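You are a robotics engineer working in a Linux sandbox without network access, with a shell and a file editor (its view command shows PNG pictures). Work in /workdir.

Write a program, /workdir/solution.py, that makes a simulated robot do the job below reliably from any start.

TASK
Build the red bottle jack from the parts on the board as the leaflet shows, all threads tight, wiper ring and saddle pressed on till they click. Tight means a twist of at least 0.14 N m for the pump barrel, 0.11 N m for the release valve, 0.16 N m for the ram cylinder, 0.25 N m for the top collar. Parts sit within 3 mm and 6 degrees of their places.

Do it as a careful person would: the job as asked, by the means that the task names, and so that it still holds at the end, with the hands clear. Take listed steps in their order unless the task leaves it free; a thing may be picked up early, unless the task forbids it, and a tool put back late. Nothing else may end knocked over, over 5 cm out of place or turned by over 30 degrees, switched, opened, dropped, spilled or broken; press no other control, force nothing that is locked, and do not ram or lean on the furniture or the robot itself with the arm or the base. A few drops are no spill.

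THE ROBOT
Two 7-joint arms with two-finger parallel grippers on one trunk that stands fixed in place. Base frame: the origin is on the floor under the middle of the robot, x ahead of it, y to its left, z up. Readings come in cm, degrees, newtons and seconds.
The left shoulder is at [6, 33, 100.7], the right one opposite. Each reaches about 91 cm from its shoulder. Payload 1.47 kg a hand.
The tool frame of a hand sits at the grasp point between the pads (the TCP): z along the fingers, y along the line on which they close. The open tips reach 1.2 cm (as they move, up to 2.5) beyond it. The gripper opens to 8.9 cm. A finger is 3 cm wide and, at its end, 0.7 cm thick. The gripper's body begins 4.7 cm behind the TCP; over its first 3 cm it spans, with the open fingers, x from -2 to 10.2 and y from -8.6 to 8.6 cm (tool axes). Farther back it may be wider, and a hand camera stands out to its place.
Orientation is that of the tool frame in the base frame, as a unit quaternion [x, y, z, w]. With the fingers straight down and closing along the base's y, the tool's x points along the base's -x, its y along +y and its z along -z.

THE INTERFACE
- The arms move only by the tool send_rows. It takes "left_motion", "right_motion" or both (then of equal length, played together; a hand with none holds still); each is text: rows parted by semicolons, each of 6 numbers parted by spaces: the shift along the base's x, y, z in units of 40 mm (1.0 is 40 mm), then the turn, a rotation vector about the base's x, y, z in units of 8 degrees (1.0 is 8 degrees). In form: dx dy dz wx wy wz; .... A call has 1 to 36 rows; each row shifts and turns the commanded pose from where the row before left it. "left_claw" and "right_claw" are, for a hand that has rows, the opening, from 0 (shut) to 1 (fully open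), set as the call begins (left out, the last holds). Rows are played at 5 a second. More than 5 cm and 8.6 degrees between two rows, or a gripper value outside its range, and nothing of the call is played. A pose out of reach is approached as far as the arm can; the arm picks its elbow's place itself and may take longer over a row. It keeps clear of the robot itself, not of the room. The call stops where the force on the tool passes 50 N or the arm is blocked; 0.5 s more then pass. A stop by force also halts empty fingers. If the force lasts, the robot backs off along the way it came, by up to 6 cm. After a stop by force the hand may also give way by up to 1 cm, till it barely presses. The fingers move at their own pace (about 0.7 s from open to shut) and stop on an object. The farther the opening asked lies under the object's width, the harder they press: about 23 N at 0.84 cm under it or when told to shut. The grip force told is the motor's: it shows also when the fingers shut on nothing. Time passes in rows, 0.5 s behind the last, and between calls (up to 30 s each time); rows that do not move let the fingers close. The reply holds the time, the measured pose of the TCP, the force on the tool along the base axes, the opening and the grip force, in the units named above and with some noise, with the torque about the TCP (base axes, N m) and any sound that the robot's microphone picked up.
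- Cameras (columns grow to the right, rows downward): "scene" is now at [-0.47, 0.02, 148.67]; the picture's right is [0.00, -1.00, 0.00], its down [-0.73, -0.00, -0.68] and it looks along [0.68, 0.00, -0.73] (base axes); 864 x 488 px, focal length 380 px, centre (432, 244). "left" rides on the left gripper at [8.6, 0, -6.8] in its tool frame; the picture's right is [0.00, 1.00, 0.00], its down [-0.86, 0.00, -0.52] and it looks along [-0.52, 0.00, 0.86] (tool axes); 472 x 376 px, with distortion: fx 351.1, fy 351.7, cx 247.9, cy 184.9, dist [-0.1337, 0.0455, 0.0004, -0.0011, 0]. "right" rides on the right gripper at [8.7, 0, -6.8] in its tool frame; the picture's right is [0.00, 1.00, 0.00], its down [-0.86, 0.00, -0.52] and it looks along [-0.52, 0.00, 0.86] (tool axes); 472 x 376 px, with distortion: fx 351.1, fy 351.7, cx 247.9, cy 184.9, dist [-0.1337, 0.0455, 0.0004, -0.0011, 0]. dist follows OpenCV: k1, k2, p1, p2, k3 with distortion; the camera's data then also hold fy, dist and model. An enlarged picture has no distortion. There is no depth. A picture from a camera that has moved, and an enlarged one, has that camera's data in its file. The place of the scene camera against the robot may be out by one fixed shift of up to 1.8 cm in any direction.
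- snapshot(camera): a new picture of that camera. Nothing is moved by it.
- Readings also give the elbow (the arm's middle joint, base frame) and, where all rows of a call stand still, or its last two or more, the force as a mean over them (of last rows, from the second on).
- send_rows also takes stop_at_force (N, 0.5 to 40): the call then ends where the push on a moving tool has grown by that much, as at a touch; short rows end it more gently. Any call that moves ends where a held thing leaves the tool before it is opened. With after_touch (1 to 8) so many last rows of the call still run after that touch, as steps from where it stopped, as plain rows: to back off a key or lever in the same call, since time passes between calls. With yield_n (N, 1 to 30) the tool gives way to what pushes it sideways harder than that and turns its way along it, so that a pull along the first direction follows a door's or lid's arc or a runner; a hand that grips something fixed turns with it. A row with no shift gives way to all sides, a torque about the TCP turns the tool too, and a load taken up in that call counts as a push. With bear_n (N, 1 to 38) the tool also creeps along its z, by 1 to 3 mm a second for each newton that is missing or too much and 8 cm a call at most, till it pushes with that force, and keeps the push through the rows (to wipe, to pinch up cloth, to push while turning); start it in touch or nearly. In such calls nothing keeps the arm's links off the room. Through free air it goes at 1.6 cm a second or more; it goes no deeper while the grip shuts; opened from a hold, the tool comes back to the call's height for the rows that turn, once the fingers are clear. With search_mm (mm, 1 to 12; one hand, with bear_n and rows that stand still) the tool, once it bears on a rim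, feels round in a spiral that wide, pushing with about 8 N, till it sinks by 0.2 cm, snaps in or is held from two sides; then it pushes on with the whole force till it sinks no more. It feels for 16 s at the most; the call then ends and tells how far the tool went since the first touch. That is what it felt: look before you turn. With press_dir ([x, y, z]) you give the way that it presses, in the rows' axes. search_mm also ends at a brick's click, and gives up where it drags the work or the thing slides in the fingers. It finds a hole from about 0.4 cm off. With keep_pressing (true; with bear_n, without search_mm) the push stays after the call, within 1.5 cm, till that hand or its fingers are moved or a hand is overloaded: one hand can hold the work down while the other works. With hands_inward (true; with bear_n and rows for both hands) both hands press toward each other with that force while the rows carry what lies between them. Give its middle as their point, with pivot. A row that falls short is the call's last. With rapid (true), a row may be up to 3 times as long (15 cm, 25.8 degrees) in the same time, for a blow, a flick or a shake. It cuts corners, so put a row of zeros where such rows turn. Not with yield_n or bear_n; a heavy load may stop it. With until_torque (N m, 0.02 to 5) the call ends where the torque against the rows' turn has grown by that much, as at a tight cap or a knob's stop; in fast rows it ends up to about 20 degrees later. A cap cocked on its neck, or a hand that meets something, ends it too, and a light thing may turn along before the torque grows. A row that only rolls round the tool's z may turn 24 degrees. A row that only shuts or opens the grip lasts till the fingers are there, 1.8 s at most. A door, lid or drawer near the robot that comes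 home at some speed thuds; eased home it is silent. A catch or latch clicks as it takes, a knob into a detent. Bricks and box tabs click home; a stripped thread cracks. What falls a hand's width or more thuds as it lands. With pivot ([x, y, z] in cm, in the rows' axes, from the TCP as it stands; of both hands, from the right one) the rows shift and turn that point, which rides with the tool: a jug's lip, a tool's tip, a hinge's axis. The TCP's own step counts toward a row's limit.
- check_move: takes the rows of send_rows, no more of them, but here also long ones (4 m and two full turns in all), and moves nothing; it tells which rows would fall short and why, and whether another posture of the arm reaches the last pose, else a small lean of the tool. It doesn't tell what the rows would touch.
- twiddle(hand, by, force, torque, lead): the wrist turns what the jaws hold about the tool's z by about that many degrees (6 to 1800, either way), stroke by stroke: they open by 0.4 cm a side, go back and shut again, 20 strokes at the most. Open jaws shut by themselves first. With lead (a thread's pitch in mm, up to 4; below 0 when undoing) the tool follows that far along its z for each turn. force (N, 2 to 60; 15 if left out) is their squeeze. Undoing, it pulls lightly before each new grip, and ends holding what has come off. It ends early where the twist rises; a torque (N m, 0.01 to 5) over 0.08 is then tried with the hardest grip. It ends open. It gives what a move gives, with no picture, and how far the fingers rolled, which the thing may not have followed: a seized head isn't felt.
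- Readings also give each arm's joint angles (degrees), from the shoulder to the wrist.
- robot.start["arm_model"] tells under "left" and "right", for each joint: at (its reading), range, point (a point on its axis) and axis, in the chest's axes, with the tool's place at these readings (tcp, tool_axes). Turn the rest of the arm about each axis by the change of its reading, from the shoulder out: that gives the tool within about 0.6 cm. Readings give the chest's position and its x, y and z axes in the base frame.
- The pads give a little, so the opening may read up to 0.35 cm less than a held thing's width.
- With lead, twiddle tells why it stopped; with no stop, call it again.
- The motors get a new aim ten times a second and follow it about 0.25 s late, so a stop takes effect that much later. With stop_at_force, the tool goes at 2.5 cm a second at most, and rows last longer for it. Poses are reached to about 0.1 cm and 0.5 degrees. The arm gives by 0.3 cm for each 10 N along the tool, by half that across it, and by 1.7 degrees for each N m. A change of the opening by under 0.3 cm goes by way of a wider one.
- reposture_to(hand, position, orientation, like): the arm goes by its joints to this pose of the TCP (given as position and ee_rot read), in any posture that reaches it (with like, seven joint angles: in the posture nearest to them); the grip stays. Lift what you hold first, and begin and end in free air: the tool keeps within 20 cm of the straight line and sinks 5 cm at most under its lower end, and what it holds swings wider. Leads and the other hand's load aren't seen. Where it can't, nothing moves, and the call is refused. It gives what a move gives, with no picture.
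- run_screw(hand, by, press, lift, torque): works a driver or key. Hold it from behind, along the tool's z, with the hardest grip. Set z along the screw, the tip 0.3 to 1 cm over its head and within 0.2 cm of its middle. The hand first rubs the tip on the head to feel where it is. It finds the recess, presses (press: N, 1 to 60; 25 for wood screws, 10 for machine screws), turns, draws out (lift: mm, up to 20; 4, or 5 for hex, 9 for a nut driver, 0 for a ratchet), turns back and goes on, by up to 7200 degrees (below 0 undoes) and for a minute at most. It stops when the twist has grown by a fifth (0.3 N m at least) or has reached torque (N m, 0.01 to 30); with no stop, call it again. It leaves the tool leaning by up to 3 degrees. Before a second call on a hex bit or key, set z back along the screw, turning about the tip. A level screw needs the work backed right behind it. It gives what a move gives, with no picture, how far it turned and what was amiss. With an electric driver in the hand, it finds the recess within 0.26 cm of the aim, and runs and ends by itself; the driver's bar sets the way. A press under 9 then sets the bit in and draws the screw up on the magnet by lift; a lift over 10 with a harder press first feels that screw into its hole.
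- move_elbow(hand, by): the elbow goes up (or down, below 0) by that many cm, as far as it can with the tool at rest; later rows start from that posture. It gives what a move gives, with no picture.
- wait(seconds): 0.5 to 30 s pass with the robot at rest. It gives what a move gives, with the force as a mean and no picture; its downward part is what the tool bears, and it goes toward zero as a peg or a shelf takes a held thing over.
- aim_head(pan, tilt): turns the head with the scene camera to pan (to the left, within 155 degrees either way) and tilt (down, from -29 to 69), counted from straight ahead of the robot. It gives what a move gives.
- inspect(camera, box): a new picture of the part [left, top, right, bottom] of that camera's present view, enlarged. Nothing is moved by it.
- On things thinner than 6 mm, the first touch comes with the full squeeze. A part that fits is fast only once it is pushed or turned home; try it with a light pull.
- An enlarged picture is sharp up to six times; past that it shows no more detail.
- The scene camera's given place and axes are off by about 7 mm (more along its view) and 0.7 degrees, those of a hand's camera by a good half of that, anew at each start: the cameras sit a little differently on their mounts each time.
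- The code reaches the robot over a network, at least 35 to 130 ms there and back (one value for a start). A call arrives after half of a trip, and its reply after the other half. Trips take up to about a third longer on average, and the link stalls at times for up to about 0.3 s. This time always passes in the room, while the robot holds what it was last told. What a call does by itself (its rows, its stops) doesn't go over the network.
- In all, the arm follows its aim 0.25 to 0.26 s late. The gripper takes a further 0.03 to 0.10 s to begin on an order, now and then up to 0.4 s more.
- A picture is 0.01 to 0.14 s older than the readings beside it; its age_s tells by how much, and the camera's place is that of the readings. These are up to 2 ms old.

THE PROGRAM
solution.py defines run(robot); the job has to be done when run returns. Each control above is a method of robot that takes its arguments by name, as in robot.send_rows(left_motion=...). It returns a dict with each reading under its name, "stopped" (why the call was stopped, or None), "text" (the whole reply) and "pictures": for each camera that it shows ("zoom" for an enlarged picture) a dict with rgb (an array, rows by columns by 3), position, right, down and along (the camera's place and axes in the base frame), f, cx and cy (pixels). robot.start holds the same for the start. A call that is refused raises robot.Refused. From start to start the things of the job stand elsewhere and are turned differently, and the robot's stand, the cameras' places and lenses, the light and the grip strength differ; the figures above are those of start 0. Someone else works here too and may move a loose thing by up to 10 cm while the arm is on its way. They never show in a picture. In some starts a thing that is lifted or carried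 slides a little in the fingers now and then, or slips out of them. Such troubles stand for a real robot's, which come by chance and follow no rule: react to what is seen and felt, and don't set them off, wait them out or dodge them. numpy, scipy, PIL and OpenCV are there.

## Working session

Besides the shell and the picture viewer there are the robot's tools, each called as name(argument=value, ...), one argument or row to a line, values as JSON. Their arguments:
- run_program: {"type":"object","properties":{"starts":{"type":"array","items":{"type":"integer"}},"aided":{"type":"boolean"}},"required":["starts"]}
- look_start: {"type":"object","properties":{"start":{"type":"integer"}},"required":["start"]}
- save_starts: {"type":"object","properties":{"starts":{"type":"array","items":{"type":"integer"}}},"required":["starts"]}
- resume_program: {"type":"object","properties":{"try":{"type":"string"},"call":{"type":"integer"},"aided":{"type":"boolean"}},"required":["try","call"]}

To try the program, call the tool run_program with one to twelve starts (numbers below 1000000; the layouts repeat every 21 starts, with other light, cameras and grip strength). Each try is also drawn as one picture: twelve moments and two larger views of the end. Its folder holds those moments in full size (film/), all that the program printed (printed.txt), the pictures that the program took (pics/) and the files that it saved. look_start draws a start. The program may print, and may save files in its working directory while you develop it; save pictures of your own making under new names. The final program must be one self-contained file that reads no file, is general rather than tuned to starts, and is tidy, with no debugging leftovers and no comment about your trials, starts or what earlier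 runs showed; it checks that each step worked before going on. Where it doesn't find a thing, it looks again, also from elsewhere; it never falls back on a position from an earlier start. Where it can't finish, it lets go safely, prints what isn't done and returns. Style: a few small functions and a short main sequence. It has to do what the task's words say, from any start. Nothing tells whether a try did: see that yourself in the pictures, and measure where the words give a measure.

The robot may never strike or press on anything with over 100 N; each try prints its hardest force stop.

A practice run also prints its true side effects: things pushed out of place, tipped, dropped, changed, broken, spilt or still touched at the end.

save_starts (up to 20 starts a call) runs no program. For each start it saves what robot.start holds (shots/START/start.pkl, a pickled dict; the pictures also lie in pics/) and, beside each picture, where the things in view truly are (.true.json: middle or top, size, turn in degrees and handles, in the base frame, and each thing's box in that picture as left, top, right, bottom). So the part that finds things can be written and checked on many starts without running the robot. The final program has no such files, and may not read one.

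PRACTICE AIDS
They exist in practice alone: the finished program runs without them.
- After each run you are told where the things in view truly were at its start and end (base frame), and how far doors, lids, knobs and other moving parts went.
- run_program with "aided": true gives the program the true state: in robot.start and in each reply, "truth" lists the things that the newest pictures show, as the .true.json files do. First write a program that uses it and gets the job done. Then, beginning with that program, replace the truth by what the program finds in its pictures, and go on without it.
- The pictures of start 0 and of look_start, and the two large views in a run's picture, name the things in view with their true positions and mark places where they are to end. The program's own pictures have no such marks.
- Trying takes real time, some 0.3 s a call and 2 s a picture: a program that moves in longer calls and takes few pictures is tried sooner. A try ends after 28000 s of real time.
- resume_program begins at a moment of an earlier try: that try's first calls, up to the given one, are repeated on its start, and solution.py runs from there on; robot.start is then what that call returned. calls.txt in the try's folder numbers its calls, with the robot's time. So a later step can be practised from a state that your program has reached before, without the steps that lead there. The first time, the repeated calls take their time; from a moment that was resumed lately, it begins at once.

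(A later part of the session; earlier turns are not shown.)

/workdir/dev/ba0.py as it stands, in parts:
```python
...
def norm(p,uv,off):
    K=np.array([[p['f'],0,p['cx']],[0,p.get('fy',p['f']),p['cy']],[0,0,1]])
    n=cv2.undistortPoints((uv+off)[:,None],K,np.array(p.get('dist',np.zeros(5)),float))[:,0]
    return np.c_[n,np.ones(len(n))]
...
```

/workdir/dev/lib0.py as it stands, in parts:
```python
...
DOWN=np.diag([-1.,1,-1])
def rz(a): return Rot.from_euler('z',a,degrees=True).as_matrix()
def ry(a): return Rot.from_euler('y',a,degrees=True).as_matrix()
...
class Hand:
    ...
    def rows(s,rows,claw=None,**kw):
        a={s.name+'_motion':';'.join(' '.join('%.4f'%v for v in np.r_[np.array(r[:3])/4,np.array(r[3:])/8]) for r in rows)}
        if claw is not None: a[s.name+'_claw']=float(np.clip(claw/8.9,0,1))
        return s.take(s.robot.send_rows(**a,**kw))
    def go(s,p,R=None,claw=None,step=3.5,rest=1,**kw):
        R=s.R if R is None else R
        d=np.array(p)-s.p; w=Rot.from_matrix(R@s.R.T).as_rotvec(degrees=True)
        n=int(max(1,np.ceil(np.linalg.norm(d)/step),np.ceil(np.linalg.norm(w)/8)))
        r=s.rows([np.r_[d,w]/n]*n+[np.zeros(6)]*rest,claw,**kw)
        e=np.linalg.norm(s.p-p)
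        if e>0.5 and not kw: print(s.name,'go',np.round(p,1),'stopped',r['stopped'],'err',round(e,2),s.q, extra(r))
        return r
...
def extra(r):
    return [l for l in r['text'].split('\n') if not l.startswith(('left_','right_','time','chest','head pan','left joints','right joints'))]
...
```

resume_program(
  try="006_start11",
  call=47,
  aided=true,
)

```text
start 11: the program ran to its end; ended at 264 s after 73 calls; force stops 0; side effects: bj release is still touched; picture: runs/007_start11/film.png
truly, at the start (base frame, cm): check valve middle [42.0, 16.0, 86.9], turned 2.0 degrees; pump plunger middle [61.7, -10.9, 90.1], turned -23.0 degrees; tank seal middle [49.0, 19.5, 88.9], turned -90.0 degrees; oil tank middle [59.7, 26.0, 92.2], turned 81.0 degrees; ram middle [58.0, -13.8, 94.5], turned -90.0 degrees; pump barrel middle [41.6, 3.2, 88.3], turned 121.0 degrees; release valve middle [48.5, 11.2, 89.4], turned -90.0 degrees; ram cylinder middle [53.6, -15.0, 93.0], turned 16.0 degrees; top collar middle [60.6, -28.6, 88.6], turned -108.0 degrees; wiper ring middle [47.7, 3.5, 89.0], turned -90.0 degrees; saddle middle [66.4, -14.3, 87.1], turned 169.0 degrees; vice jaw middle [40.7, -43.5, 93.0], slid to 0.0 (shut 0.0, open 8.0); jack board middle [53.5, -1.0, 87.7], turned -90.0 degrees; vice screw bar middle [33.3, -43.5, 90.6], turned to 0.0 degrees (shut 0.0, open 200.0); jack base middle [57.0, -1.0, 89.1], turned -90.0 degrees
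truly, at the end (base frame, cm): pump plunger middle [61.7, -10.9, 90.1], turned -23.0 degrees; tank seal middle [49.0, 19.5, 88.9], turned -90.0 degrees; oil tank middle [59.7, 26.0, 92.2], turned 81.0 degrees; ram middle [58.0, -13.8, 94.5], turned -90.0 degrees; pump barrel middle [57.1, -6.3, 92.9], turned 86.0 degrees; release valve middle [57.0, 4.1, 90.4], turned 138.0 degrees; ram cylinder middle [53.6, -15.0, 93.0], turned 16.0 degrees; top collar middle [60.6, -28.6, 88.6], turned -108.0 degrees; wiper ring middle [47.7, 3.5, 89.0], turned -90.0 degrees; saddle middle [66.4, -14.3, 87.1], turned 169.0 degrees; jack base middle [57.0, -1.1, 89.1], turned -90.0 degrees; jack board middle [53.5, -1.0, 87.7], turned -90.0 degrees; sanding block middle [72.5, 7.5, 87.5], turned -32.0 degrees; steel base plate middle [76.0, -4.5, 86.5], turned -90.0 degrees; tool drawer middle [58.3, 23.7, 75.3], slid to 0.0 (shut 0.0, open 32.0); nut middle [83.0, 5.5, 86.5], turned -70.0 degrees
truly, parts that move: vice jaw slides from 0 (shut) to 80 (open) mm: 0 at the start, 0 to 0 on the way, 0 at the end; vice screw bar turns from 0 (shut) to 200 (open) degrees: 0 at the start, 0 to 0 on the way, 0 at the end; tool drawer slides from 0 (shut) to 320 (open) mm: 0 at the start, 0 to 0 on the way, 0 at the end; rag drawer slides from 0 (shut) to 320 (open) mm: 0 at the start, 0 to 0 on the way, 0 at the end
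] T [0.05, -0.05, 0.01] g 27.6 q7 -168.2 []
   TRUE release valve [57.1, 4.2, 90.6] 150.0 0 [88.5, 92.6]
regrip t 205.7 p [57.0, 4.19, 93.62] w 0.66 F [1.1, 0.3, 0.3] T [0.04, -0.03, -0.02] g 27.5 q7 2.6 []
stroke foot 0.55 t 211.1 p [57.07, 4.15, 93.53] w 0.66 F [1.0, 0.8, 6.0] T [0.07, 0.17, 0.03] g 27.5 q7 -167.9 []
   TRUE release valve [57.0, 4.2, 90.5] -30.0 0 [88.4, 92.5]
regrip t 216.7 p [56.99, 4.17, 93.02] w 0.9 F [0.1, 2.6, 0.2] T [0.05, 0.01, -0.02] g 28.2 q7 2.9 []
stroke foot -0.04 t 222.1 p [56.99, 4.09, 92.94] w 0.9 F [0.4, 3.5, 5.7] T [0.08, -0.04, 0.03] g 28.2 q7 -166.8 []
   TRUE release valve [57.0, 4.1, 90.4] 152.0 0 [88.4, 92.5]
regrip t 227.8 p [57.01, 4.1, 92.39] w 0.87 F [-0.4, 1.9, 0.9] T [0.07, 0.01, 0.03] g 27.8 q7 3.6 []
stroke foot -0.67 t 233.1 p [57.0, 4.12, 92.31] w 0.87 F [-2.2, 3.2, 7.6] T [0.06, 0.11, 0.03] g 27.7 q7 -166.4 []
   TRUE release valve [57.0, 4.1, 90.3] -26.0 0 [88.3, 92.4]
regrip t 238.8 p [56.97, 4.12, 92.01] w 0.85 F [-1.9, 1.4, 0.5] T [0.02, 0.0, 0.0] g 27.3 q7 3.3 []
stroke foot -1.04 t 244.2 p [56.97, 4.12, 91.94] w 0.85 F [-2.9, 1.0, 5.8] T [0.04, 0.11, 0.03] g 27.9 q7 -166.3 []
   TRUE release valve [57.0, 4.1, 90.3] -34.0 0 [88.3, 92.4]
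regrip t 250.0 p [57.03, 4.08, 91.91] w 0.91 F [-1.2, 0.8, 7.7] T [0.02, 0.1, -0.01] g 28.0 q7 3.9 []
stroke foot -1.07 t 250.9 p [57.04, 4.07, 91.91] w 0.91 F [0.3, 0.3, -1.0] T [0.03, -0.02, -0.03] g 27.7 q7 0.9 ['stopped in row 2 (left hand): the torque grew by the amount asked; the commanded pose is now the measured one']
   TRUE release valve [57.0, 4.1, 90.4] 142.0 0 [88.4, 92.5]
hold t 252.6 p [57.04, 4.07, 91.91] w 0.91 F [0.3, 0.1, 0.3] T [-0.02, 0.0, 0.02] g 27.9 q7 0.9 []
more t 254.1 p [57.04, 4.07, 91.91] w 0.91 F [1.1, -0.4, -1.6] T [0.0, -0.01, -0.03] g 28.2 q7 0.0 []
hold t 255.7 p [57.04, 4.07, 91.91] w 0.91 F [-0.3, 0.8, -0.5] T [-0.03, -0.01, -0.02] g 28.2 q7 -0.1 []
more t 257.2 p [57.04, 4.07, 91.91] w 0.91 F [-0.9, 0.3, -0.7] T [-0.03, 0.0, 0.01] g 28.5 q7 -1.0 []
hold t 258.8 p [57.04, 4.07, 91.92] w 0.91 F [-0.9, 0.0, 0.8] T [-0.02, 0.01, -0.02] g 27.6 q7 -1.0 []
more t 260.3 p [57.03, 4.07, 91.92] w 0.91 F [-0.1, 0.5, 1.1] T [-0.01, -0.01, 0.01] g 27.9 q7 -2.0 []
hold t 261.9 p [57.04, 4.07, 91.92] w 0.91 F [-0.4, 0.0, 1.0] T [0.01, 0.02, 0.01] g 28.0 q7 -2.0 []
more t 263.4 p [57.03, 4.07, 91.92] w 0.91 F [-0.3, 0.5, 0.8] T [0.02, -0.01, -0.01] g 28.2 q7 -2.9 []
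   TRUE release valve [57.0, 4.1, 90.4] 138.0 0 [88.4, 92.5]
127.48793363571167
```

```bash
cd /workdir; d=$(ls -d runs/* | tail -1); echo $d; cat $d/printed.txt | cut -c1-320 | head -24
```

```text
runs/007_start11
[20, 0, -8] [-0.06  0.07 -0.05] [-0.05  0.03 -0.04] [-0.05  0.04 -0.03] [-0.05  0.04 -0.03] [0.0, 1.0, 0.0, 0.0]
[0, 5, 0] [-0.1   0.17 -0.18] [-0.1   0.14 -0.16] [-0.1   0.14 -0.17] [-0.1   0.14 -0.17] [0.0, 1.0, 0.0, 0.0]
[0, 0, -3] [-0.16  0.16 -0.06] [-0.2   0.15 -0.06] [-0.2   0.15 -0.06] [-0.2   0.15 -0.06] [0.0, 1.0, 0.0, 0.0]
[0.1, 0, 0] [-0.14  0.12 -0.08] [-0.15  0.11 -0.08] [-0.15  0.11 -0.08] [-0.15  0.11 -0.08] [0.0, 1.0, 0.0, 0.0]
[-0.05, 0.05, 0] [-0.1   0.06 -0.08] [-0.1   0.06 -0.08] [-0.1   0.06 -0.08] [-0.1   0.06 -0.08] [0.0, 1.0, 0.0, 0.0]
[0, -0.05, 0] [-0.1   0.11 -0.08] [-0.1   0.11 -0.08] [-0.1   0.11 -0.08] [-0.1   0.11 -0.08] [0.0, 1.0, 0.0, 0.0]
[-10, -5, 8] [-0.02  0.04 -0.14] [-0.    0.02 -0.15] [-0.    0.02 -0.15] [-0.    0.02 -0.15] [0.0, 1.0, 0.0, 0.0]
11.76676630973816
regrip t 194.7 p [56.99, 4.24, 94.16] w 0.67 F [0.3, 2.6, 0.4] T [0.06, 0.02, 0.0] g 28.2 q7 2.3 []
stroke foot 1.12 t 200.0 p [57.11, 4.14, 94.1] w 0.67 F [1.2, 1.3, 4.4] T [0.05, -0.05, 0.01] g 27.6 q7 -168.2 []
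   TRUE release valve [57.1, 4.2, 90.6] 150.0 0 [88.5, 92.6]
regrip t 205.7 p [57.0, 4.19, 93.62] w 0.66 F [1.1, 0.3, 0.3] T [0.04, -0.03, -0.02] g 27.5 q7 2.6 []
stroke foot 0.55 t 211.1 p [57.07, 4.15, 93.53] w 0.66 F [1.0, 0.8, 6.0] T [0.07, 0.17, 0.03] g 27.5 q7 -167.9 []
   TRUE release valve [57.0, 4.2, 90.5] -30.0 0 [88.4, 92.5]
regrip t 216.7 p [56.99, 4.17, 93.02] w 0.9 F [0.1, 2.6, 0.2] T [0.05, 0.01, -0.02] g 28.2 q7 2.9 []
stroke foot -0.04 t 222.1 p [56.99, 4.09, 92.94] w 0.9 F [0.4, 3.5, 5.7] T [0.08, -0.04, 0.03] g 28.2 q7 -166.8 []
   TRUE release valve [57.0, 4.1, 90.4] 152.0 0 [88.4, 92.5]
regrip t 227.8 p [57.01, 4.1, 92.39] w 0.87 F [-0.4, 1.9, 0.9] T [0.07, 0.01, 0.03] g 27.8 q7 3.6 []
stroke foot -0.67 t 233.1 p [57.0, 4.12, 92.31] w 0.87 F [-2.2, 3.2, 7.6] T [0.06, 0.11, 0.03] g 27.7 q7 -166.4 []
   TRUE release valve [57.0, 4.1, 90.3] -26.0 0 [88.3, 92.4]
regrip t 238.8 p [56.97, 4.12, 92.01] w 0.85 F [-1.9, 1.4, 0.5] T [0.02, 0.0, 0.0] g 27.3 q7 3.3 []
stroke foot -1.04 t 244.2 p [56.97, 4.12, 91.94] w 0.85 F [-2.9, 1.0, 5.8] T [0.04, 0.11, 0.03] g 27.9 q7 -166.3 []
   TRUE release valve [57.0, 4.1, 90.3] -34.0 0 [88.3, 92.4]
regrip t 250.0 p [57.03, 4.08, 91.91] w 0.91 F [-1.2, 0.8, 7.7] T [0.02, 0.1, -0.01] g 28.0 q7 3.9 []
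```

```bash
cd /workdir; cat > dev/lib1.py <<'E'
def tip(w): return 1.2+np.sqrt(5.5**2-(3.5465-(8.89-w)/2)**2)-4.2039
def truth(h,name):
    r=h.robot.snapshot(camera=h.name)
    for t in r['truth']:
        if t['name']==name: print('   TRUE',name,t['centre'][:2],t['yaw'],t['tilt'],round(t['foot_top_z'][0]-87.4,1)); return t
    print('   TRUE none',name)
Z=np.zeros(6)
def brief(h,tag):
    r=h.r;n=h.name
    print(tag,'w',h.w,'F',r[n+'_wrist_force'],'Tz',r[n+'_torque'][2],[e[:130] for e in extra(r)])
def settle(h,p,R):
    for k in range(5):
        h.go(p,R,rest=0 if k else 1)
        if np.linalg.norm(h.p-p)<.05: break
    if np.linalg.norm(h.p-p)>.08: print('   settle',k,np.round(h.p-p,2))
def goyaw(h,p,yaw,**kw):
    n=int(np.ceil(abs(yaw-h.yaw)/150))or 1; p0=h.p.copy();y0=h.yaw
    for k in range(1,n+1): h.go(p0+(np.array(p)-p0)*k/n,rz(y0+(yaw-y0)*k/n)@DOWN,rest=0,**kw)
    h.yaw=yaw
def pick(h,t,yaw,w,depth,safe,off=0,pitch=0):
    R=rz(yaw)@DOWN@ry(pitch)
    p=np.r_[t['centre'][:2],t['foot_top_z'][1]-depth]-R[:,2]*tip(w)+R[:,0]*off
    h.go([*h.p[:2],max(safe,h.p[2])])
    goyaw(h,[*p[:2],safe],yaw,claw=w+1.2); h.go(p+[0,0,3],R); settle(h,p,R)
    h.rows([Z],claw=0);brief(h,'== shut '+t['name'])
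    h.go([*p[:2],safe],R,rest=0);h.rows([Z]*8);brief(h,'lifted')
    return R.T@(p-[*t['centre'][:2],t['foot_top_z'][0]])
def foot(h,d): return (h.p-h.R@d)[2]-87.4
def put(h,xy,z,d,yaw,safe,pitch=0,f=6,search=3):
    R=rz(yaw)@DOWN@ry(pitch); p=np.r_[xy,z+87.4]+R@d
    if pitch==0: goyaw(h,[*p[:2],safe],yaw)
    else: h.go([*p[:2],safe],R)
    h.go(p+[0,0,.8],R,step=1.5); settle(h,p+[0,0,.25],R)
    h.rows([Z]*10,bear_n=f,press_dir=[0,0,-1],**({'search_mm':search} if search else {}));brief(h,'down foot %.2f %s'%(foot(h,d),np.round(h.p-p,2)))
def leave(h,w,name,safe):
    h.rows([Z],claw=w+1);h.go([*h.p[:2],safe],rest=1);truth(h,name)
def screw(h,xy,d,name,w,tq,lead=.15):
    p=h.p.copy();R=h.R.copy();p[:2]=xy;off=0
    for k in range(20):
        z0=h.p[2]
        h.rows([[0,0,0,0,0,-15]]*12,bear_n=6,until_torque=tq);brief(h,'stroke %d foot %.2f q7 %s'%(k,foot(h,d),h.q[-1]))
        if k%3==0:truth(h,name)
        if h.r['stopped']: break
        p[2]=h.p[2]
        h.rows([Z],claw=w+1.2)
        up=2.2 if w<1 else .3
        h.rows([[0,0,up,0,0,0]]+[[0,0,0,0,0,22.5]]*8)
        settle(h,p,R);h.rows([Z],claw=0)
    truth(h,name)
    for k in range(7):
        h.rows([[0,0,0,0,0,-3*(k>0)]]+[Z]*6);brief(h,'more q7 %s'%h.q[-1])
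    truth(h,name)
    h.yaw+=(Rot.from_matrix(h.R@R.T@rz(90)).as_rotvec(degrees=True)[2]-90)
E
cat dev/lib0.py dev/lib1.py - > solution.py <<'E'
def run(robot):
    T={t['name']:t for t in robot.start['truth']}
    L,Rr=Hand(robot,'left'),Hand(robot,'right');L.yaw=Rr.yaw=0
    B=np.array([57,-1.]);t0=time.time()
    Rr.go([25,-45,125])
    d=pick(L,T['check valve'],0,1.5,.8,102,.5); put(L,B+[0,-5.2],3.4,d,0,102); leave(L,1.5,'check valve',102)
    d=pick(L,T['pump barrel'],90,2.0,1.5,104); put(L,B+[0,-5.2],3.4,d,330,104)
    print('CALLS',L.r['time'])
    screw(L,B+[0,-5.2],d,'pump barrel',2.1,.14)
    leave(L,2,'pump barrel',108)
    goyaw(L,[25,40,125],0)
    d=pick(Rr,T['pump plunger'],-145,1.7,1.4,110); put(Rr,B+[0,-5.2],7.4,d,-180,110); leave(Rr,1.7,'pump plunger',108)
    goyaw(Rr,[35,-40,120],-90)
    d=pick(L,T['release valve'],90,.6,1.0,104); put(L,B+[0,5.2],2.0,d,210,104)
    screw(L,B+[0,5.2],d,'release valve',.7,.11)
    leave(L,.7,'release valve',108)
    goyaw(L,[25,40,125],0)
    d=pick(Rr,T['ram cylinder'],0,3,2,112); put(Rr,B,3.3,d,-10,112)
    screw(Rr,B,d,'ram cylinder',3,.16)
    leave(Rr,3,'ram cylinder',112)
    goyaw(Rr,[35,-40,120],-90)
    print(time.time()-t0)
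E
```

```text
(no output)
```

run_program(
  starts=[11],
  aided=true,
)

```text
start 11: the program ran to its end; ended at 468 s after 367 calls; force stops 1, the hardest at 56 N; side effects: none; picture: runs/008_start11/film.png
truly, at the start (base frame, cm): check valve middle [42.0, 16.0, 86.9], turned 2.0 degrees; pump plunger middle [61.7, -10.9, 90.1], turned -23.0 degrees; tank seal middle [49.0, 19.5, 88.9], turned -90.0 degrees; oil tank middle [59.7, 26.0, 92.2], turned 81.0 degrees; ram middle [58.0, -13.8, 94.5], turned -90.0 degrees; pump barrel middle [41.6, 3.2, 88.3], turned 121.0 degrees; release valve middle [48.5, 11.2, 89.4], turned -90.0 degrees; ram cylinder middle [53.6, -15.0, 93.0], turned 16.0 degrees; top collar middle [60.6, -28.6, 88.6], turned -108.0 degrees; wiper ring middle [47.7, 3.5, 89.0], turned -90.0 degrees; saddle middle [66.4, -14.3, 87.1], turned 169.0 degrees; vice jaw middle [40.7, -43.5, 93.0], slid to 0.0 (shut 0.0, open 8.0); jack board middle [53.5, -1.0, 87.7], turned -90.0 degrees; vice screw bar middle [33.3, -43.5, 90.6], turned to 0.0 degrees (shut 0.0, open 200.0); jack base middle [57.0, -1.0, 89.1], turned -90.0 degrees
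truly, at the end (base frame, cm): pump plunger middle [61.7, -10.9, 90.1], turned -23.0 degrees; tank seal middle [49.0, 19.5, 88.9], turned -90.0 degrees; oil tank middle [59.7, 26.0, 92.2], turned 81.0 degrees; ram middle [58.0, -13.8, 94.5], turned -95.0 degrees; pump barrel middle [57.0, -6.2, 92.5], turned 5.0 degrees; release valve middle [48.5, 11.2, 89.4], turned -90.0 degrees; ram cylinder middle [47.8, -12.1, 88.9], turned -61.0 degrees; top collar middle [60.6, -28.6, 88.6], turned -108.0 degrees; wiper ring middle [47.7, 3.5, 89.0], turned -90.0 degrees; saddle middle [66.4, -14.3, 87.1], turned 169.0 degrees; jack base middle [57.0, -1.0, 89.1], turned -90.0 degrees; jack board middle [53.5, -1.0, 87.7], turned -90.0 degrees; sanding block middle [72.5, 7.5, 87.5], turned -32.0 degrees; vice jaw middle [40.7, -43.5, 93.0], slid to 0.0 (shut 0.0, open 8.0); vice screw bar middle [33.3, -43.5, 90.6], turned to 0.0 degrees (shut 0.0, open 200.0); steel base plate middle [76.0, -4.5, 86.5], turned -90.0 degrees
truly, parts that move: vice jaw slides from 0 (shut) to 80 (open) mm: 0 at the start, 0 to 0 on the way, 0 at the end; vice screw bar turns from 0 (shut) to 200 (open) degrees: 0 at the start, 0 to 0 on the way, 0 at the end; tool drawer slides from 0 (shut) to 320 (open) mm: 0 at the start, 0 to 0 on the way, 0 at the end; rag drawer slides from 0 (shut) to 320 (open) mm: 0 at the start, 0 to 0 on the way, 0 at the end
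he hardest at 56 N']
right go [ 57.   -1.  102.6] stopped None err 10.61 [12.0, 23.2, 23.6, 63.0, -8.3, 94.0, -139.2] ['right hand out of reach, approached as far as the arm can: row 1 (row 1: the arm would meet the other arm; short by 2.6 cm and 1.0 degrees)', 'stops so far: 1, the hardest at 56 N']
right go [ 57.   -1.  102.6] stopped None err 10.61 [12.0, 23.2, 23.6, 63.0, -8.3, 94.0, -139.2] ['right hand out of reach, approached as far as the arm can: row 1 (row 1: the arm would meet the other arm; short by 2.7 cm and 1.0 degrees)', 'stops so far: 1, the hardest at 56 N']
right go [ 57.   -1.  102.6] stopped None err 10.61 [12.0, 23.2, 23.6, 63.0, -8.3, 94.0, -139.2] ['right hand out of reach, approached as far as the arm can: row 1 (row 1: the arm would meet the other arm; short by 2.6 cm and 1.0 degrees)', 'stops so far: 1, the hardest at 56 N']
   settle 4 [-0.44 -4.69  9.51]
down foot 5.00 [-1.88 -7.02  1.59] w 2.93 F [0.3, 0.2, -2.8] Tz 0.01 ['the right tool went since the first touch: [-1.47, -2.38, -8.04]', 'stops so far: 1, the hardest at 56 N']
stroke 0 foot 4.01 q7 -85.6 w 2.93 F [-0.1, -0.2, -3.2] Tz 0.05 ['stops so far: 1, the hardest at 56 N', 'stopped in row 5 (right hand): the torque grew by the amount asked; the commanded pose is now the measured one']
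   TRUE ram cylinder [54.0, -8.1] -48.0 9 3.8
   TRUE ram cylinder [54.0, -8.2] -48.0 8 3.8
more q7 -85.8 w 2.93 F [0.6, 0.6, -4.0] Tz 0.05 ['stops so far: 1, the hardest at 56 N']
more q7 -83.5 w 2.93 F [-3.0, 0.5, -4.6] Tz 0.25 ['stops so far: 1, the hardest at 56 N']
more q7 -80.9 w 2.93 F [-6.5, 0.6, -4.8] Tz 0.51 ['stops so far: 1, the hardest at 56 N']
more q7 -78.5 w 2.93 F [-7.6, 1.1, -4.0] Tz 0.7 ['stops so far: 1, the hardest at 56 N']
more q7 -76.0 w 2.93 F [-9.8, 1.3, -4.8] Tz 0.91 ['stops so far: 1, the hardest at 56 N']
more q7 -73.7 w 2.93 F [-13.1, 1.4, -4.5] Tz 1.23 ['stops so far: 1, the hardest at 56 N']
more q7 -71.4 w 2.93 F [-15.6, 1.6, -5.6] Tz 1.42 ['stops so far: 1, the hardest at 56 N']
   TRUE ram cylinder [53.5, -7.5] -63.0 6 3.6
right go [ 54.1  -7.4 112. ] stopped stopped in row 4 (right hand): the arm was blocked (hand on the other arm); the commanded pose is now the measured one err 6.07 [20.3, 27.2, 13.9, 63.7, -9.2, 105.7, -69.8] ['stops so far: 2, the hardest at 56 N', 'stopped in row 4 (right hand): the arm was blocked (hand on the other arm); the commanded pose is now the measured one']
   TRUE ram cylinder [47.8, -12.1] -61.0 90 -0.4
545.228545665741
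```

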